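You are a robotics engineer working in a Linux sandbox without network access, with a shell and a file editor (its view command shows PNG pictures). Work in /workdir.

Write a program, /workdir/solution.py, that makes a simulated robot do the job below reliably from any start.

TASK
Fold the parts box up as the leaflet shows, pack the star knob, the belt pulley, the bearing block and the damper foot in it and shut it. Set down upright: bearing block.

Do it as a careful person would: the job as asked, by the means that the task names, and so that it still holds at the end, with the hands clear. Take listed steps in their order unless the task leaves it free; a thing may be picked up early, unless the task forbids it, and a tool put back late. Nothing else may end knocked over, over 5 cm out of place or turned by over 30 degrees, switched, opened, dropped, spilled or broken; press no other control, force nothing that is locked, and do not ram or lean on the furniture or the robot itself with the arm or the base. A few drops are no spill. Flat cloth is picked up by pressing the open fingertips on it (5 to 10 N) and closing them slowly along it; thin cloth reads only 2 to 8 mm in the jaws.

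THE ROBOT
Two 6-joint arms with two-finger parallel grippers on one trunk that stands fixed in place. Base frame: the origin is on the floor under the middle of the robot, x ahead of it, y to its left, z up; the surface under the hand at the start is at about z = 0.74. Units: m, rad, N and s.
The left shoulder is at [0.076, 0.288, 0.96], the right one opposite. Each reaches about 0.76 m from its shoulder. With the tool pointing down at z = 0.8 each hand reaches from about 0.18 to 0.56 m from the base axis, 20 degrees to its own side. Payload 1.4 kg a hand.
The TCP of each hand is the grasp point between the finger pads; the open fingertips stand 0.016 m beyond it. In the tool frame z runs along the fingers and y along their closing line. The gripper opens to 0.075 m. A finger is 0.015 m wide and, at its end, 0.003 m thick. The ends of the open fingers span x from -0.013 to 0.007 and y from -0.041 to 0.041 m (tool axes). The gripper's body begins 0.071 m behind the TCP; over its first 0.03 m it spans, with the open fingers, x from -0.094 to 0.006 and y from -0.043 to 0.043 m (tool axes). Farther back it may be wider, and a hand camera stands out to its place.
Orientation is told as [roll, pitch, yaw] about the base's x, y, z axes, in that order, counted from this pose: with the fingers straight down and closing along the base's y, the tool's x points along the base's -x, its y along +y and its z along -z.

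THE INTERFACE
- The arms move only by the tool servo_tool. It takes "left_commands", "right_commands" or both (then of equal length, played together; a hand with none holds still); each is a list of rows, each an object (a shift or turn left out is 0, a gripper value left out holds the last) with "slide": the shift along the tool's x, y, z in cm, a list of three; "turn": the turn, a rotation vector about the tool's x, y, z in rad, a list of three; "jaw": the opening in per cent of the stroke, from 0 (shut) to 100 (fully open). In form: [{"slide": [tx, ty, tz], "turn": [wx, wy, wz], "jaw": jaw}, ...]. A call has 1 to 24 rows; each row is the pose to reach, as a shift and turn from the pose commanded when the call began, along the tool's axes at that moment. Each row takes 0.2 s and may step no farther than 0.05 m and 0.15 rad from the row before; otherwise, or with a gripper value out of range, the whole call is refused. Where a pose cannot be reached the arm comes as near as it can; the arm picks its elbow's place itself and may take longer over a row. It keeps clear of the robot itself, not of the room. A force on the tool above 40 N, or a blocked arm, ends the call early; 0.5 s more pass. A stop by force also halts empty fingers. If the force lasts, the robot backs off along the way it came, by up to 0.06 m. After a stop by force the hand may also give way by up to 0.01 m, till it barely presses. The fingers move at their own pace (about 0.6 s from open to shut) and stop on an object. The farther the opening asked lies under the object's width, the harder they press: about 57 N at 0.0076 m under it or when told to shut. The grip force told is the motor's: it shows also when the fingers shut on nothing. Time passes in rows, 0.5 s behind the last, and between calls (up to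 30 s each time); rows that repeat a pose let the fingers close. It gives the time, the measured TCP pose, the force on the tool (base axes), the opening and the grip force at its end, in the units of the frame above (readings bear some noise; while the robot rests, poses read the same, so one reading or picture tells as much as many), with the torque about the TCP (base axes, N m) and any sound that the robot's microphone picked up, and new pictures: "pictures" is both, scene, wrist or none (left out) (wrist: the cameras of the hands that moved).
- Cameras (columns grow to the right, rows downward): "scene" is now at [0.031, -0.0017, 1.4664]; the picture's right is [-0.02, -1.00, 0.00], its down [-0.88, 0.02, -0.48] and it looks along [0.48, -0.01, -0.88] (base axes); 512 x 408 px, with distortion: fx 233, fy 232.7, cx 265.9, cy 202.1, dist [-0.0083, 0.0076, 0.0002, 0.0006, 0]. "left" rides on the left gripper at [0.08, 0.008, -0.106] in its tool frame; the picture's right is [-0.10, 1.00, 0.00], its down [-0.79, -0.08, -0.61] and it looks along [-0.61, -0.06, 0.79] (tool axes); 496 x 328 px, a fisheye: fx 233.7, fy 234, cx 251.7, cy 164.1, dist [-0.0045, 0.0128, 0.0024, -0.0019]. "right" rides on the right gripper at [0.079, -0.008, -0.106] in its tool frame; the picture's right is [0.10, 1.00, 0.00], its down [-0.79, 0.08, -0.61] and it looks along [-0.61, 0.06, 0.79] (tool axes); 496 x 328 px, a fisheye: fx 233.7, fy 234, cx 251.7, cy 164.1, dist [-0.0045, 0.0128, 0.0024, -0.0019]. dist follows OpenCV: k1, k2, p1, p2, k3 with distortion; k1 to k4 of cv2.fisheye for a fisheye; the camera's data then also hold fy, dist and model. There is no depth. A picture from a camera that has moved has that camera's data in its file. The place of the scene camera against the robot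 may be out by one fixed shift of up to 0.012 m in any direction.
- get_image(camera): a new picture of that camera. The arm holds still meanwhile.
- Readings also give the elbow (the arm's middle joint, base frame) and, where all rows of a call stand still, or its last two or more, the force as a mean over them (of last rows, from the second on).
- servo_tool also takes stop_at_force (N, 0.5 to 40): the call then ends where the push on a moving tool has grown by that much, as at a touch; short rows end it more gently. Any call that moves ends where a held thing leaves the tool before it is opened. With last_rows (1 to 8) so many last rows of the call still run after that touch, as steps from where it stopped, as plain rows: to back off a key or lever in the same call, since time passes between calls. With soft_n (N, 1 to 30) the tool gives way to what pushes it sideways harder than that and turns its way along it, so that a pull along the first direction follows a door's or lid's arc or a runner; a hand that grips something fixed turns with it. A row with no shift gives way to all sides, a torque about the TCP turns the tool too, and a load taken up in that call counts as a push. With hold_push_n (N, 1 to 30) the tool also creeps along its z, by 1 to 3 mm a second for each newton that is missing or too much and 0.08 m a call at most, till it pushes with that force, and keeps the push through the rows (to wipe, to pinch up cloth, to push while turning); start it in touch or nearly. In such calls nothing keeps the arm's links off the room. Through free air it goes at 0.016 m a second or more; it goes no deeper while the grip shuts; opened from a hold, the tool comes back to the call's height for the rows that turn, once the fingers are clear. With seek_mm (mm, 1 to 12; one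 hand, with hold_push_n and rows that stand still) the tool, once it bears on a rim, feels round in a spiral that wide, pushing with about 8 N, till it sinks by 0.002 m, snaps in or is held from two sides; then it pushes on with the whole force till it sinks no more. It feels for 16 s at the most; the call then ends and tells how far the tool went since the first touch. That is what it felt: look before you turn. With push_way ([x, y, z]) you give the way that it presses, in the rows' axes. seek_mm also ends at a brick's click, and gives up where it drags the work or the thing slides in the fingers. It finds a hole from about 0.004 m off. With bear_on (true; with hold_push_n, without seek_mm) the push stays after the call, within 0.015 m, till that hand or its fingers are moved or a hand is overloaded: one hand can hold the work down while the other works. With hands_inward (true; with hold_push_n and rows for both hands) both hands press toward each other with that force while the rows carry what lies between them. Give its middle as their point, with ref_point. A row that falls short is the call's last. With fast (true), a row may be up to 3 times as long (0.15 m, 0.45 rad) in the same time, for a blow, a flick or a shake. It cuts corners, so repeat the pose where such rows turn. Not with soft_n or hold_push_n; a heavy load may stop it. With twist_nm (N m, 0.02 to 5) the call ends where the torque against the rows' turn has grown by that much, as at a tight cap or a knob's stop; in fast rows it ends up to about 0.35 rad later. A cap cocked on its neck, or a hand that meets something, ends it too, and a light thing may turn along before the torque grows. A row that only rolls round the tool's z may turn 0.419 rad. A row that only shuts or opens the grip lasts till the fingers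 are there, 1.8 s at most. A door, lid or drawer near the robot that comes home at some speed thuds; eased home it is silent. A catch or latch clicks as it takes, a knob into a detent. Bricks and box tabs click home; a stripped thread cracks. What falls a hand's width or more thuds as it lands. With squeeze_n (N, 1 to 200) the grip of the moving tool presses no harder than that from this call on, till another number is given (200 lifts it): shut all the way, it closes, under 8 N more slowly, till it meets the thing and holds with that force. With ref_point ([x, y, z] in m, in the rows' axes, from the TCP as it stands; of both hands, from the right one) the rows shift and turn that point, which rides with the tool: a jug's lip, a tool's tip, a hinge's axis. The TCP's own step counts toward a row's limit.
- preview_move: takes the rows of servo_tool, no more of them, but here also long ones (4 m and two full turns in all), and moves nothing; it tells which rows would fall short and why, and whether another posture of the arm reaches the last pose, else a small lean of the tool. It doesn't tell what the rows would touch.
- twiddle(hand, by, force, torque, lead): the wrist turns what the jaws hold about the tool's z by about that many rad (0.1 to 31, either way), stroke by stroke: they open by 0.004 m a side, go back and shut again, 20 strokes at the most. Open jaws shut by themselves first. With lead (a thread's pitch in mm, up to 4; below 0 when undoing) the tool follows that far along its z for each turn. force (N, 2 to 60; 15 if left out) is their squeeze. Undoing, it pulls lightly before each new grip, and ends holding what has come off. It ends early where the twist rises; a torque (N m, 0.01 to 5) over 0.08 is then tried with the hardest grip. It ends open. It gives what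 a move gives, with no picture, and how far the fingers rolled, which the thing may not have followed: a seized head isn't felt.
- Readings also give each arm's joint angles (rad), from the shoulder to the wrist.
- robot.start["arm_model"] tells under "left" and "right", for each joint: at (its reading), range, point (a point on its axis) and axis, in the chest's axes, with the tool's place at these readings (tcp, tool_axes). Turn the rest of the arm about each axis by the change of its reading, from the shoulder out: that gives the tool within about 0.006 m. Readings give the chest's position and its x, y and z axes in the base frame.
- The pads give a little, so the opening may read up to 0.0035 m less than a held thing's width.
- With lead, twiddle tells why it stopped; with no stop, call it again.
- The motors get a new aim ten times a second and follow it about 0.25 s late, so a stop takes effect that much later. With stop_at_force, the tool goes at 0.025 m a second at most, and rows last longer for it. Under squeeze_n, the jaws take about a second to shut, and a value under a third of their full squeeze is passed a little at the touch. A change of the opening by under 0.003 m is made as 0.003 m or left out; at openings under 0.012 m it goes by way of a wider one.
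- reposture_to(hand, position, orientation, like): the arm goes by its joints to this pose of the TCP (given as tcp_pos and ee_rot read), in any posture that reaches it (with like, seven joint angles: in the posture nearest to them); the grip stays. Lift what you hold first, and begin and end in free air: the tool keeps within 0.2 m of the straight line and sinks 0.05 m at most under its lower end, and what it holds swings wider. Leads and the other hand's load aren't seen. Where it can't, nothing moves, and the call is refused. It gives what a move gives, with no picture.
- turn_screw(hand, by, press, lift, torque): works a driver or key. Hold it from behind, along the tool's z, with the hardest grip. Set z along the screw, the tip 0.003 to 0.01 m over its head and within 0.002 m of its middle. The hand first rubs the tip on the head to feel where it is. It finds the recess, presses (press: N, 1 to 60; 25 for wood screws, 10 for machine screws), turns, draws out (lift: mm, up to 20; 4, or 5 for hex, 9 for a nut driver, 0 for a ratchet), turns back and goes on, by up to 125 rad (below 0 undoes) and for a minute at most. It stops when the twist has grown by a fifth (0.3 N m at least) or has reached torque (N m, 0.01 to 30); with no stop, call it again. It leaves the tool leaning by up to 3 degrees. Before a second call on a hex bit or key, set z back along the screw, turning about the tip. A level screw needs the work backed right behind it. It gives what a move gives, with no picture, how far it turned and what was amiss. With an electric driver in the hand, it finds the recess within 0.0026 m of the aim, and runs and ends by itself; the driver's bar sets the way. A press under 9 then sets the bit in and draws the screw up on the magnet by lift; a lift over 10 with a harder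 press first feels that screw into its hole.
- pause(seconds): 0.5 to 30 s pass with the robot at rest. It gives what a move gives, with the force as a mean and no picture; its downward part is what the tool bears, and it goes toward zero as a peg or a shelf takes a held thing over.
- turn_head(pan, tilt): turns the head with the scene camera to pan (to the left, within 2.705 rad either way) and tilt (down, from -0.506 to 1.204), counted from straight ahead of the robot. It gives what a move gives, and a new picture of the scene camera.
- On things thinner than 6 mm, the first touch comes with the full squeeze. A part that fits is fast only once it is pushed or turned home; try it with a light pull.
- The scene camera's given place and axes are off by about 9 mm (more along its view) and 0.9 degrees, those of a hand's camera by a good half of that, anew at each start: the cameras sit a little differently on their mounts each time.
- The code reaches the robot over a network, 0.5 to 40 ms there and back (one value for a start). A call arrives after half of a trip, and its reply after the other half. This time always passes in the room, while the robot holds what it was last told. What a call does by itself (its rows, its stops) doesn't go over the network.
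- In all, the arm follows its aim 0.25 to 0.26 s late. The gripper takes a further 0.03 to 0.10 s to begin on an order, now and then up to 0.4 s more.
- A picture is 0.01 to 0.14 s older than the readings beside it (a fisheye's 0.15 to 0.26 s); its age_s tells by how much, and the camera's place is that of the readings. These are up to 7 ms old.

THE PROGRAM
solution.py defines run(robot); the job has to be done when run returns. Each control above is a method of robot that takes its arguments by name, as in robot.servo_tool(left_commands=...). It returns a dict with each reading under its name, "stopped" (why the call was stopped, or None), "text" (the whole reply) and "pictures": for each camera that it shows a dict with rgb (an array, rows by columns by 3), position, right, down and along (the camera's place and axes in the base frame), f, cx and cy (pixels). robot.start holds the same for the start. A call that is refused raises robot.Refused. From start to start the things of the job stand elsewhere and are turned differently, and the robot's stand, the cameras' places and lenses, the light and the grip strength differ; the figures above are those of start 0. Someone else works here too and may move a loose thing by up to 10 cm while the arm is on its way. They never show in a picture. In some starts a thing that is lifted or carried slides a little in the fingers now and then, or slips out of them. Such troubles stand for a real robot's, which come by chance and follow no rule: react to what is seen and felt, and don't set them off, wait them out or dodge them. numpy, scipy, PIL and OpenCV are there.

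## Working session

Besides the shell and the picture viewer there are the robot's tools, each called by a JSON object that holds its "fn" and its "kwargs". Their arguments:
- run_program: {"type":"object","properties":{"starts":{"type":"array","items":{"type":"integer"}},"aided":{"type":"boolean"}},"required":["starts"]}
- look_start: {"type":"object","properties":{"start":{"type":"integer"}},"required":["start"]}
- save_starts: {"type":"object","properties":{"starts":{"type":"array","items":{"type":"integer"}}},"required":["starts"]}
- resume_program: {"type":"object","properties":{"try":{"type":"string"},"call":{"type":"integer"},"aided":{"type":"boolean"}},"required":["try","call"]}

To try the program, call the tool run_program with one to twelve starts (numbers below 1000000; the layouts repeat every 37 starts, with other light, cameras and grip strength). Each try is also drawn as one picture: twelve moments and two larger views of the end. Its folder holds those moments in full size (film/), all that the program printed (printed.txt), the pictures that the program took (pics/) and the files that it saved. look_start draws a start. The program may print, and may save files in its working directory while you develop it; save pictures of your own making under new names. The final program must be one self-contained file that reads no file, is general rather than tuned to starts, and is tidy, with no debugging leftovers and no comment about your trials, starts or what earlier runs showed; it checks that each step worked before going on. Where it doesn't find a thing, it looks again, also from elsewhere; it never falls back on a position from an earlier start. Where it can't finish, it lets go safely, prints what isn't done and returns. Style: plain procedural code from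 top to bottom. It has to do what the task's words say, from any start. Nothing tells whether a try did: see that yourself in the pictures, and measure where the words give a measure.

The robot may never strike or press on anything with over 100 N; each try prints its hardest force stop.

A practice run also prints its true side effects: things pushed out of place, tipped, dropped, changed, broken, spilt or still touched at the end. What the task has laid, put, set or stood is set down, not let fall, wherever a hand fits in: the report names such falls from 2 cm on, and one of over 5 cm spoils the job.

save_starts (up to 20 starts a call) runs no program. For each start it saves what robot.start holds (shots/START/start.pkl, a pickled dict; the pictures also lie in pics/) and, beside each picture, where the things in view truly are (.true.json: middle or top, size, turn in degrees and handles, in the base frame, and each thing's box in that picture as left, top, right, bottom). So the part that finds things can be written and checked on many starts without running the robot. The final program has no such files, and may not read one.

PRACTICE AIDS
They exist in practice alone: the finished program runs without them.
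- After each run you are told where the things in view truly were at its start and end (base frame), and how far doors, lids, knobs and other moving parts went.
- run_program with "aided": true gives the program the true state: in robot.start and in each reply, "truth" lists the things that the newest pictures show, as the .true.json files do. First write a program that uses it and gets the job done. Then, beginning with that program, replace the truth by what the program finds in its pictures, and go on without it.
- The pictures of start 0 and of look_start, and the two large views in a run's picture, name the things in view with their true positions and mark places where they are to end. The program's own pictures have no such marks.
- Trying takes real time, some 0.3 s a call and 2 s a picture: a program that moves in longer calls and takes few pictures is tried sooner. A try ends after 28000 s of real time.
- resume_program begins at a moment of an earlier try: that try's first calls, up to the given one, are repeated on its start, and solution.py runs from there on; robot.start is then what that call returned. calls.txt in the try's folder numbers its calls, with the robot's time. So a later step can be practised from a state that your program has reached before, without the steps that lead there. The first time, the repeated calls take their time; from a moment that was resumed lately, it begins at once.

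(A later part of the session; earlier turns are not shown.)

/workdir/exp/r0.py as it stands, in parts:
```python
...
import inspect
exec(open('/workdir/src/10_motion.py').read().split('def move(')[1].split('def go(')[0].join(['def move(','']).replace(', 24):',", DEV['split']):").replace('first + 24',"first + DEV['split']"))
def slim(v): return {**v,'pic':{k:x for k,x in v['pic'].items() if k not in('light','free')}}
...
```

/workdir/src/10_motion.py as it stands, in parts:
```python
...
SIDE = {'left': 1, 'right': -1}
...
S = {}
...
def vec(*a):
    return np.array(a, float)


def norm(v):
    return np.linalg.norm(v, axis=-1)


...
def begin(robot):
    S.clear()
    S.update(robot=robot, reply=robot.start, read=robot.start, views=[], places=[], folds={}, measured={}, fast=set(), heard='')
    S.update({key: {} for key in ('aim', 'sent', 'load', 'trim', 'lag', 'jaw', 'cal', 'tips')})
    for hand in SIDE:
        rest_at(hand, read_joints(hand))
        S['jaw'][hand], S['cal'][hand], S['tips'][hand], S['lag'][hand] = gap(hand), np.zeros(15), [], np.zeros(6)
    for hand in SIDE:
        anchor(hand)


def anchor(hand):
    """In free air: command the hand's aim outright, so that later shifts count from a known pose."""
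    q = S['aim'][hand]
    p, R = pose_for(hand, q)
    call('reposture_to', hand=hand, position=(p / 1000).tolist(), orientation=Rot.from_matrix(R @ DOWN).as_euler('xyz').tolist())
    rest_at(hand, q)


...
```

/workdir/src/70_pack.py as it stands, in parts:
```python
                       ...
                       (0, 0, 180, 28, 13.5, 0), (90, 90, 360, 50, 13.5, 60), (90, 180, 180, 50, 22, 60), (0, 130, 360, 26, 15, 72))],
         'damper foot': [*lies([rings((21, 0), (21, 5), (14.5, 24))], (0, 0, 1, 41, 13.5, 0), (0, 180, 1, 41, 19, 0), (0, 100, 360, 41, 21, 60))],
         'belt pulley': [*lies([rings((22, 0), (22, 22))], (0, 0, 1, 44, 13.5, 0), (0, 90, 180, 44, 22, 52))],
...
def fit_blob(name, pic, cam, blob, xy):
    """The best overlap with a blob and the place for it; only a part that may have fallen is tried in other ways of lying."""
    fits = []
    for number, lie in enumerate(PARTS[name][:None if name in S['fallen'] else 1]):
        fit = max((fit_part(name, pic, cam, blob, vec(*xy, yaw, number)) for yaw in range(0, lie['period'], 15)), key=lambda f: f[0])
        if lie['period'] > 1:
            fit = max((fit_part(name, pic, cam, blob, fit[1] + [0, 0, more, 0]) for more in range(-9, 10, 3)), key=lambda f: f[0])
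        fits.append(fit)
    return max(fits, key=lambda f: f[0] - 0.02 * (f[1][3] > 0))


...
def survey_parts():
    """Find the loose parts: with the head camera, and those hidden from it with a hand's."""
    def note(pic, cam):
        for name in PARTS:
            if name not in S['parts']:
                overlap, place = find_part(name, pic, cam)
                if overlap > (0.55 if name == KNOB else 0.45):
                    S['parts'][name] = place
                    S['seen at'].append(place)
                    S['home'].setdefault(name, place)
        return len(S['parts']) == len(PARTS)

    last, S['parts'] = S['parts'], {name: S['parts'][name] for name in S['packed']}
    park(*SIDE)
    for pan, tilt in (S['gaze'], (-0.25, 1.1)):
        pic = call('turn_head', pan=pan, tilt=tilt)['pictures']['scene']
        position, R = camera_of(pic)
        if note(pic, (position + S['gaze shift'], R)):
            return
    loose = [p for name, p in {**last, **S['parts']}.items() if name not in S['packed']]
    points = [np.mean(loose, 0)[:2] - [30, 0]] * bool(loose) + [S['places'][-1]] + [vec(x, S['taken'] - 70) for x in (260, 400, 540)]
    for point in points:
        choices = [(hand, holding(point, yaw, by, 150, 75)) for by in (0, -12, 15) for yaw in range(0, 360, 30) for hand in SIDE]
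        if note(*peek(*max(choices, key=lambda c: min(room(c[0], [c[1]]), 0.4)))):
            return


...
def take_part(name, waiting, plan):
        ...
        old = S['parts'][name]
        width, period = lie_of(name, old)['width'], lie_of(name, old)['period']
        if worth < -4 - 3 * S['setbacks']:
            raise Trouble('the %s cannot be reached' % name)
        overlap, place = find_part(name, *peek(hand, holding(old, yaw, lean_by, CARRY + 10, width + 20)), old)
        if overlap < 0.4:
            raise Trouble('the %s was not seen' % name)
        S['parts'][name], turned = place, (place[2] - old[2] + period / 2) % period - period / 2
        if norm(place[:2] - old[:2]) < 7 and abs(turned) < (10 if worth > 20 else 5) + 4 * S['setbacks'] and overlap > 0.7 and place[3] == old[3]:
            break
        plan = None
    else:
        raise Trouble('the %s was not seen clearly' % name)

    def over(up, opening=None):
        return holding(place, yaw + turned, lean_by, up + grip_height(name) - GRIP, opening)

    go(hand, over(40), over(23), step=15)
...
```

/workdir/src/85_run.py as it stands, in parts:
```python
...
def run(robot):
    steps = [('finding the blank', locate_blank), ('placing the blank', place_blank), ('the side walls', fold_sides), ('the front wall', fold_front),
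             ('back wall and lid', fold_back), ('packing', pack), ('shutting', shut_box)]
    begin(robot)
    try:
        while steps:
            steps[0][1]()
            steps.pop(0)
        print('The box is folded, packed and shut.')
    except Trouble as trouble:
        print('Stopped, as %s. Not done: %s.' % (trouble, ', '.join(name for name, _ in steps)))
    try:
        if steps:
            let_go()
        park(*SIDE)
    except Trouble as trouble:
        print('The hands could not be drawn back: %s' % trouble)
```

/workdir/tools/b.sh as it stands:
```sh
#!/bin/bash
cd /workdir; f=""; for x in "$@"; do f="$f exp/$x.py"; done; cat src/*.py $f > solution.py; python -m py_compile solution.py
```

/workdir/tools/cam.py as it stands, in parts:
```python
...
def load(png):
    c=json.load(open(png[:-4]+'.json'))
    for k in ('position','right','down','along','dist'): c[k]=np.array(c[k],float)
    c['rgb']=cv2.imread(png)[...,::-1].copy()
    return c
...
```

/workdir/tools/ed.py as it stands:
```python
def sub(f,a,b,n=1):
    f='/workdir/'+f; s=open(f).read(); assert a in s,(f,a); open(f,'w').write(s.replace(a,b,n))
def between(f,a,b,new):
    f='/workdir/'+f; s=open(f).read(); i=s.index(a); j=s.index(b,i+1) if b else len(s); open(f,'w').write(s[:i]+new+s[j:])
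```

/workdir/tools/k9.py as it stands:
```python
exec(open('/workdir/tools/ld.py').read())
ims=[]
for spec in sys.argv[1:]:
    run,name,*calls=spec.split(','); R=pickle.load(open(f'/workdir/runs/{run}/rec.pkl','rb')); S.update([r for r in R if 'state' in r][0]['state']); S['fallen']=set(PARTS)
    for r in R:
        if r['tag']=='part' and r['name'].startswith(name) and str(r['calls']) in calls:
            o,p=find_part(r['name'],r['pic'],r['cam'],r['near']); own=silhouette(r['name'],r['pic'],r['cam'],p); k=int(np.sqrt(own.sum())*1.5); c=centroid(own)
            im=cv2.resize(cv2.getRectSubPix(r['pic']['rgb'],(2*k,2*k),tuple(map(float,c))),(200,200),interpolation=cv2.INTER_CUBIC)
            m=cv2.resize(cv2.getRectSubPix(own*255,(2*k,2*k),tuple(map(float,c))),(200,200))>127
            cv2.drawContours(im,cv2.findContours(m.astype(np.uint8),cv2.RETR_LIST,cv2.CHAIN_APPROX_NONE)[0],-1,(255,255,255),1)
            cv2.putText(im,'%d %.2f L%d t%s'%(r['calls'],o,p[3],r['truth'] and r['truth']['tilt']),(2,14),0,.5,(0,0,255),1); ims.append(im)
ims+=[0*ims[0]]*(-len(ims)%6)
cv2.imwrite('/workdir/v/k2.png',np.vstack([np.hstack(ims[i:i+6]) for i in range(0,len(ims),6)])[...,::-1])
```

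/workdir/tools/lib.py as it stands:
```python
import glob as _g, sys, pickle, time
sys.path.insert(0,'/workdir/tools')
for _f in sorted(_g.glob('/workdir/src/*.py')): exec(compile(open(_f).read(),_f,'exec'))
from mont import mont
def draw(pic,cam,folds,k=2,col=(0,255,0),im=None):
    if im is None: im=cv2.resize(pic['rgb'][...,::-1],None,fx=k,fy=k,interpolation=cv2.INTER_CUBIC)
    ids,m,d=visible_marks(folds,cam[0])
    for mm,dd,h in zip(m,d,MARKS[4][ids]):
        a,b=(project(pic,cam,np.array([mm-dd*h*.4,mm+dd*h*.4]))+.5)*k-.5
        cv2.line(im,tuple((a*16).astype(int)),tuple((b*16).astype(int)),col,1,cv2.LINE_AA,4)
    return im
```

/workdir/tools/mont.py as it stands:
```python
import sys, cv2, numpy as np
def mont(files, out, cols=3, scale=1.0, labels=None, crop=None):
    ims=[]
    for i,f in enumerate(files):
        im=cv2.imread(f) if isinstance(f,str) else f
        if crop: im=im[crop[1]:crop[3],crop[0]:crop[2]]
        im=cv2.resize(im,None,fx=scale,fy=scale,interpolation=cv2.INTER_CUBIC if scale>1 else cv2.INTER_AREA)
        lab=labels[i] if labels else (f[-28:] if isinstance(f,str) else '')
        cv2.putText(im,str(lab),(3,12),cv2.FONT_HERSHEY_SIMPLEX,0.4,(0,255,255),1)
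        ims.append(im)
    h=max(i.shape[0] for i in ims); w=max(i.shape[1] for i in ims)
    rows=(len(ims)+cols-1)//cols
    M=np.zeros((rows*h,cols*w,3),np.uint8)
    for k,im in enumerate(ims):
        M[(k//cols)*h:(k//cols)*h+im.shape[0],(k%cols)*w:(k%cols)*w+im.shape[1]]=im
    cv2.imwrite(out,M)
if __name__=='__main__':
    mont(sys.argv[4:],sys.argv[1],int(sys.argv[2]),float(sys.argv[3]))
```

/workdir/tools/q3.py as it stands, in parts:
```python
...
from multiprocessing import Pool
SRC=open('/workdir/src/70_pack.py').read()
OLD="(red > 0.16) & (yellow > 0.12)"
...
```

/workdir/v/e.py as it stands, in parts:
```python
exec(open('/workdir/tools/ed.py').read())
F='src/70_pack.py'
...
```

```bash
cd /workdir && cat tools/ld.py; grep " see damper" runs/146*/trace.txt | head -50; grep " see damper" runs/145*/trace.txt | head -30; cat shots/*/pics/000_scene.true.json 2>/dev/null | head -0; ls shots | head -3; ls shots/0 shots/0/pics
```

```text
exec(open('/workdir/tools/lib.py').read())
def recs(lo=80,hi=999):
    out=[]
    for f in sorted(_g.glob('/workdir/runs/*/rec.pkl')):
        n=f.split('/')[3]
        if lo<=int(n[:3])<=hi:
            out+=[{**r,'run':n} for r in pickle.load(open(f,'rb')) if 'views' in r and 'before' in r and 'parts box' in r['truth']]
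    return out
INV={v:k for k,v in MINE.items()}
235 see damper foot 0.86 [-1.2 -5.5] 
238 see damper foot 0.92 [ 4.2 -4.8] 
241 see damper foot 0.88 [ 2.8 -6.8] 
256 see damper foot 0.89 [-12.1 -10.7]  lie 2 tilt 0
259 see damper foot 0.93 [ 2.1 -0.4] 
263 see damper foot 0.72 [-7.2 -4.5]  lie 2 tilt 0
266 see damper foot 0.91 [ 1.4 -1.3] 
269 see damper foot 0.72 [-7.3 -3.8]  lie 2 tilt 0
272 see damper foot 0.92 [ 0.2 -2.3] 
288 see damper foot 0.90 [-9.1  3.9]  lie 2 tilt 0
291 see damper foot 0.95 [-1.9 -0.7] 
295 see damper foot 0.68 [ -2.9 -11.5] 
299 see damper foot 0.95 [-1.3 -1. ] 
303 see damper foot 0.69 [ -3.8 -12.9] 
307 see damper foot 0.96 [-2.4 -0.6] 
317 see damper foot 0.90 [-9.1  3.9]  lie 2 tilt 0
320 see damper foot 0.96 [-1.8 -1. ] 
323 see damper foot 0.95 [-2.4  0.2] 
326 see damper foot 0.77 [-3.2 -1. ] 
340 see damper foot 0.61 [0.8 9.8]  lie 2 tilt 0
343 see damper foot 0.51 [-7.9 15.9] 
347 see damper foot 0.67 [1.1 7.4]  lie 2 tilt 0
351 see damper foot 0.58 [-2.  9.]  lie 2 tilt 0
354 see damper foot 0.55 [4.4 9.1]  lie 2 tilt 0
357 see damper foot 0.61 [-7.3  4.5]  lie 2 tilt 0
367 see damper foot 0.73 [ 3.5 -5.6]  lie 2 tilt 0
370 see damper foot 0.67 [3.9 8.7]  lie 2 tilt 0
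373 see damper foot 0.62 [9. 7.] 
377 see damper foot 0.74 [2.5 6. ]  lie 2 tilt 0
381 see damper foot 0.70 [ 5.9 -0.5]  lie 2 tilt 0
384 see damper foot 0.62 [4.2 7. ]  lie 2 tilt 0
394 see damper foot 0.75 [1.2 3.6]  lie 2 tilt 0
397 see damper foot 0.66 [-0.8  6.5]  lie 2 tilt 0
400 see damper foot 0.68 [7.8 4. ]  lie 2 tilt 0
403 see damper foot 0.63 [7.4 0. ]  lie 2 tilt 0
406 see damper foot 0.66 [2.7 8.5]  lie 2 tilt 0
409 see damper foot 0.69 [ 8.2 -1.7]  lie 2 tilt 0
419 see damper foot 0.76 [0.9 3.7]  lie 2 tilt 0
422 see damper foot 0.63 [-1.1  7.1]  lie 2 tilt 0
426 see damper foot 0.92 [ 1.6 -1.5] 
429 see damper foot 0.83 [1.7 0.7] 
432 see damper foot 0.81 [3.9 1. ] 
446 see damper foot 0.79 [1.  1.3] 
237 see damper foot 0.86 [ 5.5 -1.6] 
258 see damper foot 0.88 [ 5.2 -1.8] 
279 see damper foot 0.88 [ 5.2 -1.8] 
282 see damper foot 0.96 [ 0.1 -3.3] 
285 see damper foot 0.96 [-0.9 -2.6] 
306 see damper foot 0.87 [11.6  0.5]  lie 0 tilt 146
309 see damper foot 0.81 [ 3.2 -2.7]  lie 1 tilt 146
312 see damper foot 0.79 [ 0.8 -2.7]  lie 1 tilt 146
315 see damper foot 0.75 [ 0.5 -1.4]  lie 1 tilt 146
329 see damper foot 0.91 [-0.7 -2.8]  lie 2 tilt 180
332 see damper foot 0.91 [1.7 2.9]  lie 1 tilt 180
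336 see damper foot 0.98 [2.2 0.8]  lie 1 tilt 180
339 see damper foot 0.97 [1.3 0.2]  lie 1 tilt 180
353 see damper foot 0.97 [2.8 0.2]  lie 1 tilt 180
0
1
10
shots/0:
pics
start.pkl

shots/0/pics:
000_left.json
000_left.png
000_left.true.json
000_right.json
000_right.png
000_right.true.json
000_scene.json
000_scene.png
000_scene.true.json
```

```bash
cd /workdir && cat tools/lib.py; python tools/k9.py 146_start166,damper,235,238,241,256,259,263,266,288,295,299,326,340,343,347,357,373,426,429 145_start167,damper,309,329,332,336 144_start169,damper,373,385; python - <<'E'
import json
print([t for t in json.load(open('/workdir/shots/0/pics/000_scene.true.json')) if 'damper' in str(t)] if isinstance(json.load(open('/workdir/shots/0/pics/000_scene.true.json')),list) else str(json.load(open('/workdir/shots/0/pics/000_scene.true.json')))[:3000])
E
```

```text
import glob as _g, sys, pickle, time
sys.path.insert(0,'/workdir/tools')
for _f in sorted(_g.glob('/workdir/src/*.py')): exec(compile(open(_f).read(),_f,'exec'))
from mont import mont
def draw(pic,cam,folds,k=2,col=(0,255,0),im=None):
    if im is None: im=cv2.resize(pic['rgb'][...,::-1],None,fx=k,fy=k,interpolation=cv2.INTER_CUBIC)
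    ids,m,d=visible_marks(folds,cam[0])
    for mm,dd,h in zip(m,d,MARKS[4][ids]):
        a,b=(project(pic,cam,np.array([mm-dd*h*.4,mm+dd*h*.4]))+.5)*k-.5
        cv2.line(im,tuple((a*16).astype(int)),tuple((b*16).astype(int)),col,1,cv2.LINE_AA,4)
    return im
{'time_s': 0.0, 'things': [{'name': 'parts box', 'centre': [0.47, 0.082, 0.741], 'size': [0.173, 0.143, 0.003], 'yaw': -119.0, 'tilt': 0, 'foot_top_z': [0.74, 0.743], 'box': [210, 176, 271, 217]}, {'name': 'star knob', 'centre': [0.35, -0.131, 0.756], 'size': [0.044, 0.04, 0.024], 'yaw': -101.0, 'tilt': 0, 'foot_top_z': [0.744, 0.768], 'box': [296, 211, 309, 224]}, {'name': 'parts box inside', 'top': [0.471, 0.082, 0.743], 'size': [0.146, 0.106], 'yaw': -119.0}, {'name': 'belt pulley', 'centre': [0.336, -0.201, 0.755], 'size': [0.044, 0.044, 0.022], 'yaw': -101.0, 'tilt': 0, 'foot_top_z': [0.744, 0.766], 'box': [316, 215, 331, 229]}, {'name': 'bearing block', 'centre': [0.446, -0.15, 0.758], 'size': [0.05, 0.026, 0.028], 'yaw': -11.0, 'tilt': 0, 'foot_top_z': [0.744, 0.772], 'box': [300, 189, 309, 202]}, {'name': 'damper foot', 'centre': [0.432, -0.22, 0.756], 'size': [0.042, 0.042, 0.024], 'yaw': -101.0, 'tilt': 0, 'foot_top_z': [0.744, 0.768], 'box': [319, 191, 331, 203]}, {'name': 'parts box right front ear', 'centre': [0.334, 0.035, 0.741], 'handles': [[0.318, 0.049, 0.741]], 'moves': 'turns', 'axis': [0.49, 0.87, 0.0], 'pivot': [0.357, 0.021, 0.741], 'now': -0.0, 'shut_open': [90.0, 0.0], 'box': [244, 217, 263, 234]}, {'name': 'parts box wall top', 'centre': [0.367, 0.14, 0.741], 'moves': 'turns', 'axis': [0.49, 0.87, 0.0], 'pivot': [0.37, 0.139, 0.741], 'now': -0.0, 'shut_open': [90.0, 0.0], 'box': [203, 207, 244, 228]}, {'name': 'parts box inner wall', 'centre': [0.346, 0.153, 0.741], 'handles': [[0.334, 0.159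, 0.741]], 'moves': 'turns', 'axis': [0.49, 0.87, 0.0], 'pivot': [0.364, 0.142, 0.741], 'now': 0.0, 'shut_open': [90.0, 0.0], 'box': [197, 208, 243, 239]}, {'name': 'parts box front wall', 'centre': [0.389, 0.128, 0.741], 'moves': 'turns', 'axis': [0.49, 0.87, 0.0], 'pivot': [0.408, 0.118, 0.741], 'now': -0.0, 'shut_open': [90.0, 0.0], 'box': [203, 197, 252, 228]}, {'name': 'parts box right side', 'centre': [0.417, -0.012, 0.741], 'moves': 'turns', 'axis': [-0.87, 0.49, 0.0], 'pivot': [0.428, 0.007, 0.741], 'now': 0.0, 'shut_open': [90.0, 0.0], 'box': [252, 187, 280, 221]}, {'name': 'parts box left front ear', 'centre': [0.44, 0.223, 0.741], 'handles': [[0.417, 0.226, 0.741]], 'moves': 'turns', 'axis': [0.49, 0.87, 0.0], 'pivot': [0.464, 0.211, 0.741], 'now': -0.0, 'shut_open': [90.0, 0.0], 'box': [194, 192, 209, 208]}, {'name': 'order tray', 'centre': [0.392, -0.176, 0.747], 'size': [0.15, 0.2, 0.014], 'yaw': -101.0, 'tilt': 0, 'foot_top_z': [0.74, 0.754], 'box': [289, 181, 336, 238]}, {'name': 'parts box right back ear', 'centre': [0.498, -0.057, 0.741], 'handles': [[0.516, -0.062, 0.741]], 'moves': 'turns', 'axis': [-0.49, -0.87, 0.0], 'pivot': [0.476, -0.046, 0.741], 'now': 0.0, 'shut_open': [90.0, 0.0], 'box': [271, 178, 283, 191]}, {'name': 'parts box left side', 'centre': [0.523, 0.177, 0.741], 'moves': 'turns', 'axis': [0.87, -0.49, 0.0], 'pivot': [0.512, 0.158, 0.741], 'now': 0.0, 'shut_open': [90.0, 0.0], 'box': [201, 187, 2
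```

View /workdir/v/k2.png

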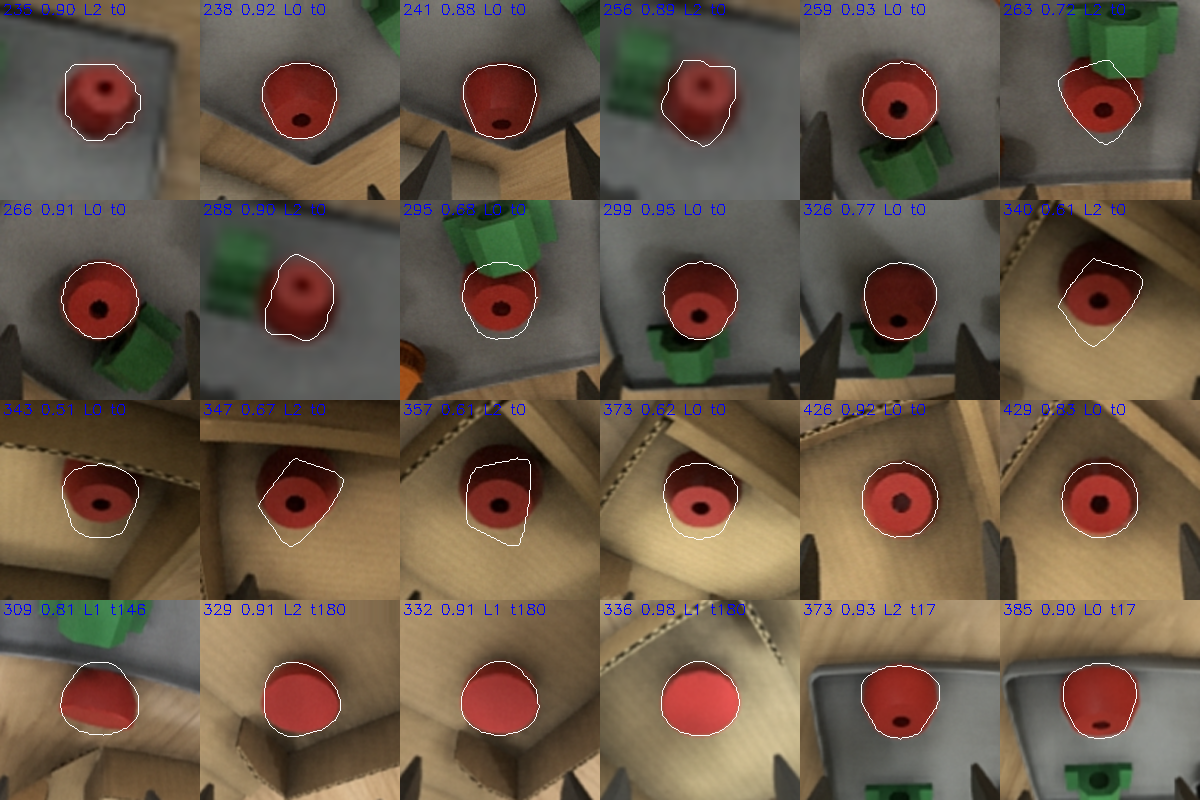

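```bash
cd /workdir && cp -r src old/src_146 && python - <<'E'
exec(open('/workdir/tools/ed.py').read())
f='src/70_pack.py'
sub(f,"""(0, 0, 1, 41, 13.5, 0), (0, 180, 1, 41, 19, 0), (0, 100, 360, 41, 21, 60))],""","""(0, 0, 1, 41, 13.5, 0))],""")
sub(f,"""    return max(fits, key=lambda f: f[0] - 0.02 * (f[1][3] > 0))""","""    return max(fits, key=lambda f: f[0] - max(0.02, 0.85 - f[0]) * (f[1][3] > 0))""")
sub(f,"""    points = [np.mean(loose, 0)[:2] - [30, 0]] * bool(loose) + [S['places'][-1]] + [vec(x, S['taken'] - 70) for x in (260, 400, 540)]
    for point in points:""","""    points = [np.mean(loose, 0)[:2] - [30, 0]] if loose else []
    for point in points + [S['places'][-1]] + [vec(x, S['taken'] - 70) for x in (260, 400, 540)]:""")
sub(f,"""        if norm(place[:2] - old[:2]) < 7 and abs(turned) < (10 if worth > 20 else 5) + 4 * S['setbacks'] and overlap > 0.7 and place[3] == old[3]:
            break""","""        aimed = norm(place[:2] - old[:2]) < 7 + S['setbacks'] and abs(turned) < (10 if worth > 20 else 5) + 4 * S['setbacks']
        if aimed and overlap > 0.7 - 0.02 * S['setbacks'] and place[3] == old[3]:
            break""")
E
cat src/57_blank.py src/55_look.py src/80_shut.py
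```

```text
# ---------------------------------------------------------------- the flat blank
# Views for calibration, told for the right hand: point looked at, tilt to the front, tilt outward, turn, distance.
VIEWS = (((0, 20), 0, 22, 90, 245), ((20, 70), 25, 10, 90, 225), ((50, -40), 15, 28, 45, 215), ((20, 0), 0, 42, 90, 235),
         ((20, -50), 0, 28, 170, 215), ((30, 130), 22, 40, 70, 235), ((60, -20), -10, 5, 90, 205), ((0, 40), 12, -8, 125, 215))


def survey():
    """With the arms out of the way, find the blank, the table's edge and the things around in the head camera's picture."""
    park(*SIDE)
    best = None
    for pan, tilt in ((0.2, 1.05), (0.4, 1.15), (0.05, 0.95)):
        layers = table_map(call('turn_head', pan=pan, tilt=tilt)['pictures']['scene'])
        place, lead = find_blank(*layers)
        if best is None or lead > best[0]:
            best = lead, place, layers, (pan, tilt)
        if lead > 1.25:
            break
    _, place, layers, S['gaze'] = best
    S['places'].append(place.copy())
    S['edge'] = find_table_edge(layers[2])
    note_things(*layers, np.zeros(2))
    return place, layers


def toward_shoulder(hand, point, by):
    """A turn in the base frame that tilts the hand toward its own shoulder."""
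    return turn(np.cross(UP, unit((SHOULDER[hand] - point) * [1, 1, 0])) * np.radians(by))


def view_pose(hand, number):
    (x, y), tilt, out, yaw, distance = VIEWS[number]
    s, (c, B) = -SIDE[hand], here()
    R = rz(-90) @ sided(s, rx(tilt) @ ry(out) @ rz(yaw))
    return easiest(hand, [watching((s * x, y, 0), B.T @ toward_shoulder(hand, c, by) @ R, distance) for by in (0, 8, 16, 24, -8, -16)], lambda p: [p])


def snap(*hands):
    """Pictures of the hands' cameras, taken at rest."""
    move(**{hand: [STAY, STAY] for hand in hands}, pictures='wrist')
    return [view_of(hand, prepare(S['reply']['pictures'][hand])) for hand in hands]


def sight_blank(hand, number):
    """Take one view of the flat blank and add it to the calibration. Tells whether the blank was recognised."""
    p = view_pose(hand, number)
    if room(hand, [p]) < 0.16 or p[0][2] < TABLE + 55:
        return False
    try:
        travel(100, **{hand: p})
    except Halted:
        let_go()
        return False
    view, = snap(hand)
    note_fingertips(view)
    cam = expected_camera(view, S['cal'][hand], S['places'][-1])
    sure = sum(v['hand'] == hand for v in S['views']) >= 3 and S['views'][-1]['place'] == len(S['places']) - 1
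    fit = view['fit'] = fit_view(view['pic'], cam, {}, 6, (5, 1)) if sure else {'count': 0, 'share': 0}
    if fit['count'] < 25 or fit['share'] < 0.65:
        fit = view['fit'] = fit_view(view['pic'], shift_search(view['pic'], cam, {}, 60), {}, 10, (20, 4))
        if fit['count'] < 25 or fit['share'] < 0.55:
            return False
        if sure and norm(fit['cam'][0] - cam[0]) > 20:
            S['places'].append(S['places'][-1].copy())
    keep_view(view)
    calibrate()
    return True


def study_blank(hand, wanted):
    """Have one hand look at the blank until it has the wanted number of good views."""
    park(OTHER[hand])
    good = 0
    for number in range(len(VIEWS)):
        good += sight_blank(hand, number)
        if good == wanted or number - good > 2:
            break
    return good


def locate_blank():
    """Find the blank and learn both arms' errors roughly."""
    for _ in range(3):
        S['views'].clear()
        place, layers = survey()
        if study_blank('left', 3) >= 2 and study_blank('right', 3) >= 2:
            shift = np.clip(S['places'][-1] - place, -30, 30)
            note_things(*layers, shift)
            S['edge'], S['gaze shift'] = S['edge'] + shift[0], vec(*shift[:2], 0)
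            return
    raise Trouble('the blank was not found')


def pressing_turn(hand, point):
    """A turn of the hand for pressing on a point of the table, and the room that it leaves the arm."""
    def poses(R):
        return [(point + UP * z - R[:, 2] * 16, R) for z in (0, 60)]

    turns = [toward_shoulder(hand, point, by) @ rx(-SIDE[hand] * out) @ DOWN for by, out in ((0, 24), (0, 33), (12, 24), (10, 33), (24, 16), (36, 8))]
    R = easiest(hand, turns, poses)
    return R, room(hand, poses(R))


def pressing(hand, points):
    """Poses for shut fingertips that come down on the first point, draw what lies there along the others, and rise."""
    def press(i, up, F):
        R = blend(first, last, i / end)
        at = R @ corner(R @ DOWN)
        return points[i] + up * UP - at, R, 0, np.r_[F, np.cross(at, F)]

    first, last, end, down = pressing_turn(hand, points[0])[0], pressing_turn(hand, points[-1])[0], len(points) - 1, -9 * UP
    pushes = [5.5 * (b - a) / max(norm(b - a), 5) + down for a, b in zip(points, points[1:])]
    points = [*points[:-1], points[-1] + (pushes[-1] - down) * 0.6]
    return [press(0, 12, 0 * UP), press(0, 0, 0 * UP), press(0, 0, down), press(0, 0, pushes[0]), *[press(i + 1, 0, F) for i, F in enumerate(pushes)],
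            press(end, 0, down), press(end, 0, 0 * UP), press(end, 60, 0 * UP)]


def drag_blank(path):
    """Press on two small panels of the blank (on large ones the fingers slip) and draw it along the places of a path, as far as they reach."""
    spots = [vec(x * s, y, 3) for x, y in ((108, -96), (108, 93), (98, 192), (118, 0)) for s in (1, -1)]
    tracks = [np.array([c + B @ at for c, B in map(box_frame, path)]) for at in spots]
    rooms = {hand: np.array([[pressing_turn(hand, p)[1] * (p[0] > S['edge'] + 20) for p in track] for track in tracks]) for hand in SIDE}

    def reach(pair):
        apart, least = tracks[pair[0]] - tracks[pair[1]], np.minimum(rooms['left'][pair[0]], rooms['right'][pair[1]])
        ample, tight = [int(np.cumprod((least > need) & (apart[:, 1] > 110) & (norm(apart) > 180)).sum()) for need in (0.17, 0.08)]
        return (ample if ample > 1 else min(tight, 3)), ample > 1, apart[:, 1].mean()

    pair = max([(a, b) for a in range(8) for b in range(8)], key=lambda pair: (reach(pair)[0] * (1 if max(pair) < 6 else 0.5), reach(pair)))
    count = reach(pair)[0]
    if count < 2:
        raise Trouble('the blank cannot be reached with both hands')
    ways = {hand: pressing(hand, tracks[i][:count]) for hand, i in zip(('left', 'right'), pair)}
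    travel(70, **{hand: way[0] for hand, way in ways.items()})
    move(**ways, step=12)
    S['places'].append(path[count - 1])


def flat_place():
    """The work place for the flat blank, shifted a little where something stands in the way."""
    shifts = [vec(x, y, yaw) for x in (0, 10) for y in (0, 10) for yaw in (0, -3, -6)]
    clear = [on_map(S['clear'], (c + np.insert(outline_points(30), 2, 0, 1) @ B.T)[None]).min() for c, B in map(box_frame, work_place('flat') + shifts)]
    return work_place('flat') + shifts[np.argmax(np.minimum(clear, 10) - np.abs(shifts) @ [0.2, 0.2, 1])]


def place_blank():
    """Draw the blank to where both hands can work on it, and calibrate the arms there."""
    for _ in range(7):
        goal = flat_place()
        if norm(S['places'][-1][:2] - goal[:2]) < 10 and abs(wrap(S['places'][-1][2] - goal[2])) < 4:
            break
        try:
            drag_blank(plan_path(S['places'][-1], goal))
        except Halted:
            let_go()
            locate_blank()
        if not study_blank('left', 2):
            locate_blank()
    rough = len(S['views'])
    if study_blank('right', 8) < 5 or study_blank('left', 8) < 5:
        raise Trouble('the arms could not be calibrated on the blank')
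    del S['views'][:rough]
    calibrate()


# ---------------------------------------------------------------- looking

def watching(point, R, distance, opening=75):
    """The pose from which a hand's camera sees a point of the box frame, clear of the fingers."""
    return pose(point, R, vec(80, 0, -106) + vec(-0.38, 0, 0.925) * distance, opening)


SIGHTS = {'creases': ((25, -10, 5), 44, 270), 'sides': ((15, -5, 20), 22, 285), 'front': ((15, -58, 20), 22, 285),
          'body': ((15, 15, 20), 22, 305), 'lid': ((15, 130, 80), 22, 255)}


def look_pose(hand, sight):
    (x, y, z), out, distance = SIGHTS[sight]
    s, leans = -SIDE[hand], ((0, 0), (-6, 0), (8, 4), (12, 10), (16, 16), (24, 10), (30, 18), (8, -8), (16, -16))
    return easiest(hand, [watching((x * s, y, z), rx(t) @ ry((out + more) * s) @ rz(90), distance) for t, more in leans], lambda p: [p])


def views_from(sight):
    """Pictures of both hands' cameras; a hand that cannot take its place stands aside."""
    poses = {hand: look_pose(hand, sight) for hand in SIDE}
    try:
        travel(**{hand: p if room(hand, [p]) > 0 else aside(hand) for hand, p in poses.items()})
    except Halted:
        let_go()
    if S.pop('adrift', False):
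        for hand in SIDE:
            anchor(hand)
    return [mask_fingers(view) for view in snap(*SIDE)]


def look(*doubtful):
    """Measure the box's place and folds; look again, also from elsewhere, where it is not recognised or has moved far."""
    for more in ([], ['body'], ['creases', 'sides']):
        sights = dict.fromkeys(more + (['lid'] if 20 < fold('back') < 70 else []) + S['sights'])
        fit = recognise([view for sight in sights for view in views_from(sight)], doubtful)
        if fit['share'] > 0.27:
            moved = norm(fit['place'][:2] - S['places'][-1][:2])
            S['places'].append(fit['place'])
            S['folds'], S['measured'] = dict(fit['folds']), dict(fit['folds'])
            if moved < 25 or more:
                return
    raise Trouble('the box was not recognised')


def glance(hands, enough, *searches):
    """Look for the box from where the hands are. Gives its place, or None."""
    views = [mask_fingers(view) for view in snap(*hands)]
    for shifts in searches:
        fit = match_box(views, (), S['folds'], shifts)
        if fit['share'] > enough:
            return fit['place']


# ---------------------------------------------------------------- shutting

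def lid_folds(angle, wings=60):
    """The folds with the lid turned by angle from lying flat behind the box (180: shut)."""
    back = min(angle, 90)
    return {**S['folds'], 'back': back, 'lid': angle - back, 'left wing': wings, 'right wing': wings}


def astride(angle, wings, down=3, inward=0, ahead=6, up=0):
    """The right hand with one fingertip on the flap's root and the other on the right wing."""
    folds = lid_folds(angle, wings)
    on_top = spot('lid', folds, 50, 247.1) + [0, -ahead, up]
    return two_tips(spot('right wing', folds, 103.7, 212.8), on_top, vec(-inward, 0, 0), vec(0, 0, -down), 5)


def straddle(angle, wings, down=0, inward=0, off=0):
    """The left hand with one fingertip on the lid and the other on the left wing."""
    folds = lid_folds(angle, wings)
    on_lid, on_wing = spot('lid', folds, -56, 204.8, -off), spot('left wing', folds, -103.7, 208.8)
    return two_tips(on_lid + [0, 5, 0], on_wing + [0, 5, 0], vec(0, 0, -down), vec(inward, 0, 0), 8)


def on_lid(angle, down=0, ahead=0, off=0, along=42):
    """The left hand's shut fingertips bearing on the lid."""
    R = rx(8) @ ry(-26) @ rz(90)
    return pose(spot('lid', lid_folds(angle), -36, 114.8 + along, -off), R, corner(R), 0, (0, -ahead, -down))


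def stand_lid():
    """The left hand holds the front wall; the right one pushes the lid over the vertical and pins it by the flap's root."""
    low, high = turn(np.radians([21, 44, 0])) @ rz(65), rx(5) @ ry(45) @ rz(90)
    R = ry(-30)

    def front(opening=0, down=0):
        return pose((-42, -68.2, 29), R, corner(R), opening, (0, 0, -down))

    def behind(angle, x, along, opening, push, off=0):
        return against('lid', lid_folds(angle), (x, 114.8 + along), blend(low, high, (angle - 45) / 50), opening, 1, push, off)

    def on_flap(angle, along, down, up=0):
        return pose(spot('flap', lid_folds(angle), 54, 247.1 + along) + UP * up, high, (0, 30, 16), 60, (0, 0, -down))

    first = against('lid', {'back': fold('back') - 3, 'lid': fold('lid')}, (66, 170), low, 0, 1, 0, 6)
    travel(100, left=backed(front(26), 45), right=shifted(first, (50, 0, 0)))
    settle('left')
    go('left', front(26), step=12, stop_at_force=22)
    jaws(left=0)
    if not 5 < gap('left') < 16:
        raise Trouble('the front wall is not between the fingers')
    move(left=[front(0, 5)], right=[first], step=15)
    settle('right')
    keys = ((55, 66, 60, 0, 2), (70, 64, 72, 0, 2), (85, 60, 92, 20, 2), (100, 56, 108, 50, 2), (112, 54, 120, 60, 1.5))
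    S['folds'].update(back=90, lid=26)
    go('right', *[behind(*key) for key in keys], step=12)
    settle('right')
    go('right', on_flap(113, 0, 0, 8.5), on_flap(113, 7, 0, 3), on_flap(116, 6, 3.5), step=12)
    jaws(left=26)
    go('left', backed(front(26), 30), pose((-100, -75, 75), R @ rz(15), jaw=0), pose((-160, -75, 80), R @ rz(55)), step=20)


def wings_in():
    """Press both wings in beyond a right angle and lower the lid until they are between the side walls."""
    def play(*keys):
        move(right=[astride(angle, wings, right, inward, 4, up) for angle, wings, inward, right, up, _, _ in keys],
             left=[straddle(angle, wings - 8, left, inward * 0.9, off) for angle, wings, inward, _, _, left, off in keys], step=6)

    rest = min(fold('left wing'), fold('right wing'), 64)
    ready = straddle(122, rest - 15, off=8)
    move(right=[astride(118, rest - 15), astride(122, rest - 8)], left=[shifted(ready, (-50, 10, 25)), ready], step=20)
    settle('left')
    play((122, rest, 0, 3, 0, 0, 6), (122, 83, 2, 3, 0, 0, 4), (123, 105, 4.5, 3, 0, 0, 2), (125, 105, 4.5, 3, 0, 1, 0), (127, 105, 4.5, 1.5, 9, 2.5, 0))
    S['folds'].update({'lid': 35, 'left wing': 99, 'right wing': 97})
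    if (force('right') - force('left')) @ here()[1][:, 0] < 1.5 and glance(SIDE, 0.2, [0]) is None:
        raise Trouble('the lid is not between the hands')
    S['folds'].update({'lid': 64, 'left wing': 90, 'right wing': 90})
    play((135, 105, 4.5, 1.5, 9, 2.5, 0), (143, 105, 4.5, 1, 9, 2.5, 0), (151, 102, 4, 1, 9, 2.5, 0))
    play((153, 82, 0, 0, 9, 3, 0), (154, 72, 0, 0, 9, 3, 0), (157, 70, 0, 1.5, 1, 1, 0))
    go('left', shifted(straddle(155, 60), (0, 0, 28)), on_lid(156, off=22), on_lid(156, off=2), on_lid(156, 2.5), step=12)
    right = (*aim('right'), None, NO_LOAD)
    go('right', shifted(right, (20, 0, 25)), shifted(right, (40, -50, 30), 0), step=15)
    S['folds']['lid'] = 67


def flap_in():
    """The right hand pushes the flap behind the front wall; the left one bears on the lid only late, as the lid must not sink before."""
    def tuck(angle, flap, push=0, along=27, off=0):
        return against('flap', {**lid_folds(angle), 'flap': flap}, (-15, 247.1 + along), rx(20) @ ry(40) @ rz(180), 0, 0, push, off)

    ready = tuck(157, min(fold('flap'), 62) - 8, off=6)
    move(right=[shifted(ready, (0, -12, 20)), ready], left=[on_lid(155, 0.5)], step=20)
    settle('right')
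    move(right=[tuck(157, 64), tuck(157, 76, 1), tuck(157, 90, 3), tuck(159, 114, 5, 28), STAY],
         left=[STAY, STAY, on_lid(156, 1.8, 1), on_lid(156, 5, 3)], step=4)
    move(right=[tuck(163, 112, 5, 25), tuck(169, 104, 5, 16)], left=[on_lid(163, 13, 3), on_lid(170, 18, 3)], step=3)
    S['folds'].update(lid=80, flap=90)
    go('right', tuck(169, 97, 0, 15, 10), shifted(tuck(169, 97, 0, 15, 25), (10, 0, 10)), step=8)
    travel(right=look_pose('right', 'front'))


def press_lid():
    def near_flap(angle, down=0, off=0):
        return on_lid(angle, down, 0, off, 100)

    go('left', on_lid(168, off=6), near_flap(165, off=8), near_flap(168, 2), near_flap(173, 5), STAY, step=8)
    blocked = (where('left')[0] - aim('left')[0])[2] > 5
    if not blocked:
        go('left', near_flap(177, 6), near_flap(180, 7), STAY, step=4)
        call('pause', seconds=6)
    go('left', near_flap(170), near_flap(170, off=45), step=10)
    S['folds']['lid'] = 75 if blocked else 90


def shut_lid(attempt):
    angle = fold('back') + fold('lid')
    if angle < 140:
        straighten(work_place('shut'))
        S['sights'] = ['creases', 'front']
        stand_lid()
        wings_in()
    elif min(fold('left wing'), fold('right wing')) < 65 or angle > 163 and fold('flap') < 75:
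        raise Trouble('a wing or the flap lies outside the box')
    else:
        travel(130, left=on_lid(angle, off=10))
    if angle < 163:
        flap_in()
    press_lid()
```

```bash
cd /workdir && python - <<'E'
exec(open('/workdir/tools/ed.py').read())
sub('src/10_motion.py',"""np.zeros(15), [], np.zeros(6)
    for hand in SIDE:
        anchor(hand)
""","""np.zeros(15), [], np.zeros(6)
""")
sub('src/85_run.py',"""    try:
        while steps:""","""    try:
        for hand in SIDE:
            anchor(hand)
        while steps:""")
E
tools/b.sh r0 r1 s5
```

```text
(no output)
```

{"fn": "resume_program", "kwargs": {"try": "137_start169", "call": 236, "aided": true}}

```text
start 169: the program ran to its end; ended at 741 s after 88 calls; force stops 0; side effects: none; picture: runs/147_start169/film.png
truly, at the start (base frame, m): parts box middle [0.425, 0.156, 0.741], turned -101.0 degrees; star knob middle [0.524, -0.111, 0.756], turned 114.0 degrees; parts box inside top [0.426, 0.156, 0.743], turned -101.0 degrees; belt pulley middle [0.495, -0.045, 0.755], turned 114.0 degrees; bearing block middle [0.435, -0.15, 0.758], turned -156.0 degrees; damper foot middle [0.406, -0.085, 0.756], turned 114.0 degrees; parts box right front ear middle [0.311, 0.068, 0.741], turned to -0.0 degrees (shut 90.0, open 0.0); parts box front wall middle [0.333, 0.173, 0.741], turned to -0.0 degrees (shut 90.0, open 0.0); parts box wall top middle [0.309, 0.178, 0.741], turned to -0.0 degrees (shut 90.0, open 0.0); parts box inner wall middle [0.285, 0.183, 0.741], turned to 0.0 degrees (shut 90.0, open 0.0); parts box right side middle [0.404, 0.05, 0.741], turned to 0.0 degrees (shut 90.0, open 0.0); blue t-shirt middle [0.388, -0.349, 0.777], its own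 corners (two of the hem, then the upper outer ends) [[0.364, -0.378, 0.745], [0.375, -0.319, 0.745], [0.358, -0.26, 0.745], [0.434, -0.395, 0.745]], the middle of its top edge [0.402, -0.322, 0.804], 19% lying open; shirt basket middle [0.38, -0.34, 0.77], turned -90.0 degrees; order tray middle [0.464, -0.098, 0.747], turned 114.0 degrees; parts box left front ear middle [0.351, 0.28, 0.741], turned to -0.0 degrees (shut 90.0, open 0.0); parts box right back ear middle [0.495, 0.033, 0.741], turned to 0.0 degrees (shut 90.0, open 0.0)
truly, at the end (base frame, m): parts box middle [0.358, 0.116, 0.741], turned -76.0 degrees; star knob middle [0.397, 0.082, 0.755], turned 123.0 degrees; parts box inside top [0.36, 0.117, 0.743], turned -76.0 degrees; belt pulley middle [0.374, 0.162, 0.754], turned 175.0 degrees; bearing block middle [0.345, 0.069, 0.757], turned -166.0 degrees; damper foot middle [0.328, 0.149, 0.755], turned 54.0 degrees; parts box right side middle [0.38, 0.033, 0.763], turned to 89.8 degrees (shut 90.0, open 0.0); parts box right back ear middle [0.441, 0.073, 0.763], turned to 87.8 degrees (shut 90.0, open 0.0); parts box wall top middle [0.292, 0.099, 0.784], turned to 90.9 degrees (shut 90.0, open 0.0); parts box back wall middle [0.444, 0.138, 0.755], turned to 38.5 degrees (shut 90.0, open 0.0); parts box inner wall middle [0.296, 0.1, 0.763], turned to 88.1 degrees (shut 90.0, open 0.0); parts box front wall middle [0.289, 0.099, 0.763], turned to 89.3 degrees (shut 90.0, open 0.0); parts box left back ear middle [0.41, 0.193, 0.762], turned to 89.1 degrees (shut 90.0, open 0.0); parts box right lid wing middle [0.524, 0.066, 0.825], turned to 60.9 degrees (shut 90.0, open 0.0); parts box lid middle [0.509, 0.155, 0.812], turned to 3.0 degrees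 (shut 90.0, open 0.0); parts box left side middle [0.337, 0.2, 0.763], turned to 91.6 degrees (shut 90.0, open 0.0)
truly, parts that move: parts box right front ear turns from 90 (shut) to 0 (open) degrees: -0 at the start, -0 to 89.5 on the way, 89.5 at the end; parts box front wall turns from 90 (shut) to 0 (open) degrees: -0 at the start, -0 to 89.3 on the way, 89.3 at the end; parts box wall top turns from 90 (shut) to 0 (open) degrees: -0 at the start, -0 to 90.9 on the way, 90.9 at the end; parts box inner wall turns from 90 (shut) to 0 (open) degrees: 0 at the start, 0 to 88.1 on the way, 88.1 at the end; parts box right side turns from 90 (shut) to 0 (open) degrees: 0 at the start, 0 to 89.8 on the way, 89.8 at the end; parts box left front ear turns from 90 (shut) to 0 (open) degrees: -0 at the start, -0 to -0 on the way, -0 at the end; parts box right back ear turns from 90 (shut) to 0 (open) degrees: 0 at the start, 0 to 87.8 on the way, 87.8 at the end; parts box left side turns from 90 (shut) to 0 (open) degrees: 91.6 at the start, 91.6 to 91.6 on the way, 91.6 at the end
258:dam l-20 [0 3] ; 282:bea r12 [ 0 -1] ; 303:bel l28 [-1 -1] ; 324:sta r36 [0 1] ;
```

```bash
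cd /workdir && tools/b.sh r0 r1 k8
```

```text
(no output)
```

{"fn": "resume_program", "kwargs": {"try": "137_start169", "call": 236, "aided": true}}

```text
start 169: the program ran to its end; ended at 1218 s after 331 calls; force stops 0; side effects: star knob was let fall 3 cm into its place; picture: runs/148_start169/film.png
truly, at the start (base frame, m): parts box middle [0.425, 0.156, 0.741], turned -101.0 degrees; star knob middle [0.524, -0.111, 0.756], turned 114.0 degrees; parts box inside top [0.426, 0.156, 0.743], turned -101.0 degrees; belt pulley middle [0.495, -0.045, 0.755], turned 114.0 degrees; bearing block middle [0.435, -0.15, 0.758], turned -156.0 degrees; damper foot middle [0.406, -0.085, 0.756], turned 114.0 degrees; parts box right front ear middle [0.311, 0.068, 0.741], turned to -0.0 degrees (shut 90.0, open 0.0); parts box front wall middle [0.333, 0.173, 0.741], turned to -0.0 degrees (shut 90.0, open 0.0); parts box wall top middle [0.309, 0.178, 0.741], turned to -0.0 degrees (shut 90.0, open 0.0); parts box inner wall middle [0.285, 0.183, 0.741], turned to 0.0 degrees (shut 90.0, open 0.0); parts box right side middle [0.404, 0.05, 0.741], turned to 0.0 degrees (shut 90.0, open 0.0); blue t-shirt middle [0.388, -0.349, 0.777], its own corners (two of the hem, then the upper outer ends) [[0.364, -0.378, 0.745], [0.375, -0.319, 0.745], [0.358, -0.26, 0.745], [0.434, -0.395, 0.745]], the middle of its top edge [0.402, -0.322, 0.804], 19% lying open; shirt basket middle [0.38, -0.34, 0.77], turned -90.0 degrees; order tray middle [0.464, -0.098, 0.747], turned 114.0 degrees; parts box left front ear middle [0.351, 0.28, 0.741], turned to -0.0 degrees (shut 90.0, open 0.0); parts box right back ear middle [0.495, 0.033, 0.741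], turned to 0.0 degrees (shut 90.0, open 0.0)
truly, at the end (base frame, m): parts box middle [0.358, 0.117, 0.741], turned -75.0 degrees; star knob middle [0.409, 0.002, 0.76], turned -72.0 degrees; parts box inside top [0.36, 0.117, 0.743], turned -75.0 degrees; belt pulley middle [0.374, 0.162, 0.754], turned 47.0 degrees; bearing block middle [0.342, 0.069, 0.757], turned -76.0 degrees; damper foot middle [0.319, 0.148, 0.755], turned -164.0 degrees; folded blue t-shirt middle [0.355, 0.595, 0.771], turned -89.0 degrees; blue t-shirt middle [0.388, -0.349, 0.777], its own corners (two of the hem, then the upper outer ends) [[0.364, -0.378, 0.745], [0.375, -0.319, 0.745], [0.358, -0.26, 0.745], [0.434, -0.395, 0.745]], the middle of its top edge [0.402, -0.322, 0.804], 19% lying open; folded blue t-shirt middle [0.365, 0.599, 0.75], turned -91.0 degrees; shirt basket middle [0.38, -0.34, 0.77], turned -90.0 degrees; parts box left side middle [0.336, 0.2, 0.763], turned to 91.6 degrees (shut 90.0, open 0.0); parts box left lid wing middle [0.486, 0.243, 0.818], turned to 62.6 degrees (shut 90.0, open 0.0); parts box left back ear middle [0.409, 0.194, 0.762], turned to 89.1 degrees (shut 90.0, open 0.0); parts box wall top middle [0.292, 0.099, 0.784], turned to 90.9 degrees (shut 90.0, open 0.0); parts box inner wall middle [0.296, 0.1, 0.763], turned to 88.1 degrees (shut 90.0, open 0.0); parts box front wall middle [0.289, 0.099, 0.763], turned to 89.3 degrees (shut 90.0, open 0.0)
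truly, parts that move: parts box right front ear turns from 90 (shut) to 0 (open) degrees: -0 at the start, -0 to 89.5 on the way, 89.5 at the end; parts box front wall turns from 90 (shut) to 0 (open) degrees: -0 at the start, -0 to 89.3 on the way, 89.3 at the end; parts box wall top turns from 90 (shut) to 0 (open) degrees: -0 at the start, -0 to 90.9 on the way, 90.9 at the end; parts box inner wall turns from 90 (shut) to 0 (open) degrees: 0 at the start, 0 to 88.1 on the way, 88.1 at the end; parts box right side turns from 90 (shut) to 0 (open) degrees: 0 at the start, 0 to 89.9 on the way, 89.9 at the end; parts box left front ear turns from 90 (shut) to 0 (open) degrees: -0 at the start, -0 to -0 on the way, -0 at the end; parts box right back ear turns from 90 (shut) to 0 (open) degrees: 0 at the start, 0 to 87.8 on the way, 87.7 at the end; parts box left side turns from 90 (shut) to 0 (open) degrees: 91.6 at the start, 91.6 to 91.6 on the way, 91.6 at the end
DROP dam -10 packing: test
257:LID5; lies [192.  -4.  21.] t 17 seen 0.0; 271:glance0.37; 279:dam l12 [-1 -5] ; DROP bea 26 packing: test
302:; lies [275.  14.  18.] t 0 seen 0.0; DROP sta 26 packing: test
323:; lies [163.  56.  26.] t 0 seen 0.0; packing: the bearing block has moved
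339:; 364:bea r20 [ 0 -3] ; DROP bel 10 packing: test
384:; lies [123.  92.  22.] t 90 seen 1.0; 409:bel r-20 tray [ 1 -4] t90; 429:bel r28>-12 tray [27  2] t180; 449:bel r36 [ 0 -1] t180; packing: the star knob was not seen
461:; packing: the star knob was not seen
474:; packing: the star knob was not seen
487:; packing: the star knob was not seen
500:; packing: the star knob was not seen
513:; packing: the star knob was not seen
526:; packing: the star knob was not seen
539:; packing: the star knob was not seen
552:; packing: the star knob was not seen
565:; FAIL 567 Trouble('not all parts are packed') [('guarded', 2347), ('job', 2395), ('pack', 2014)]
```

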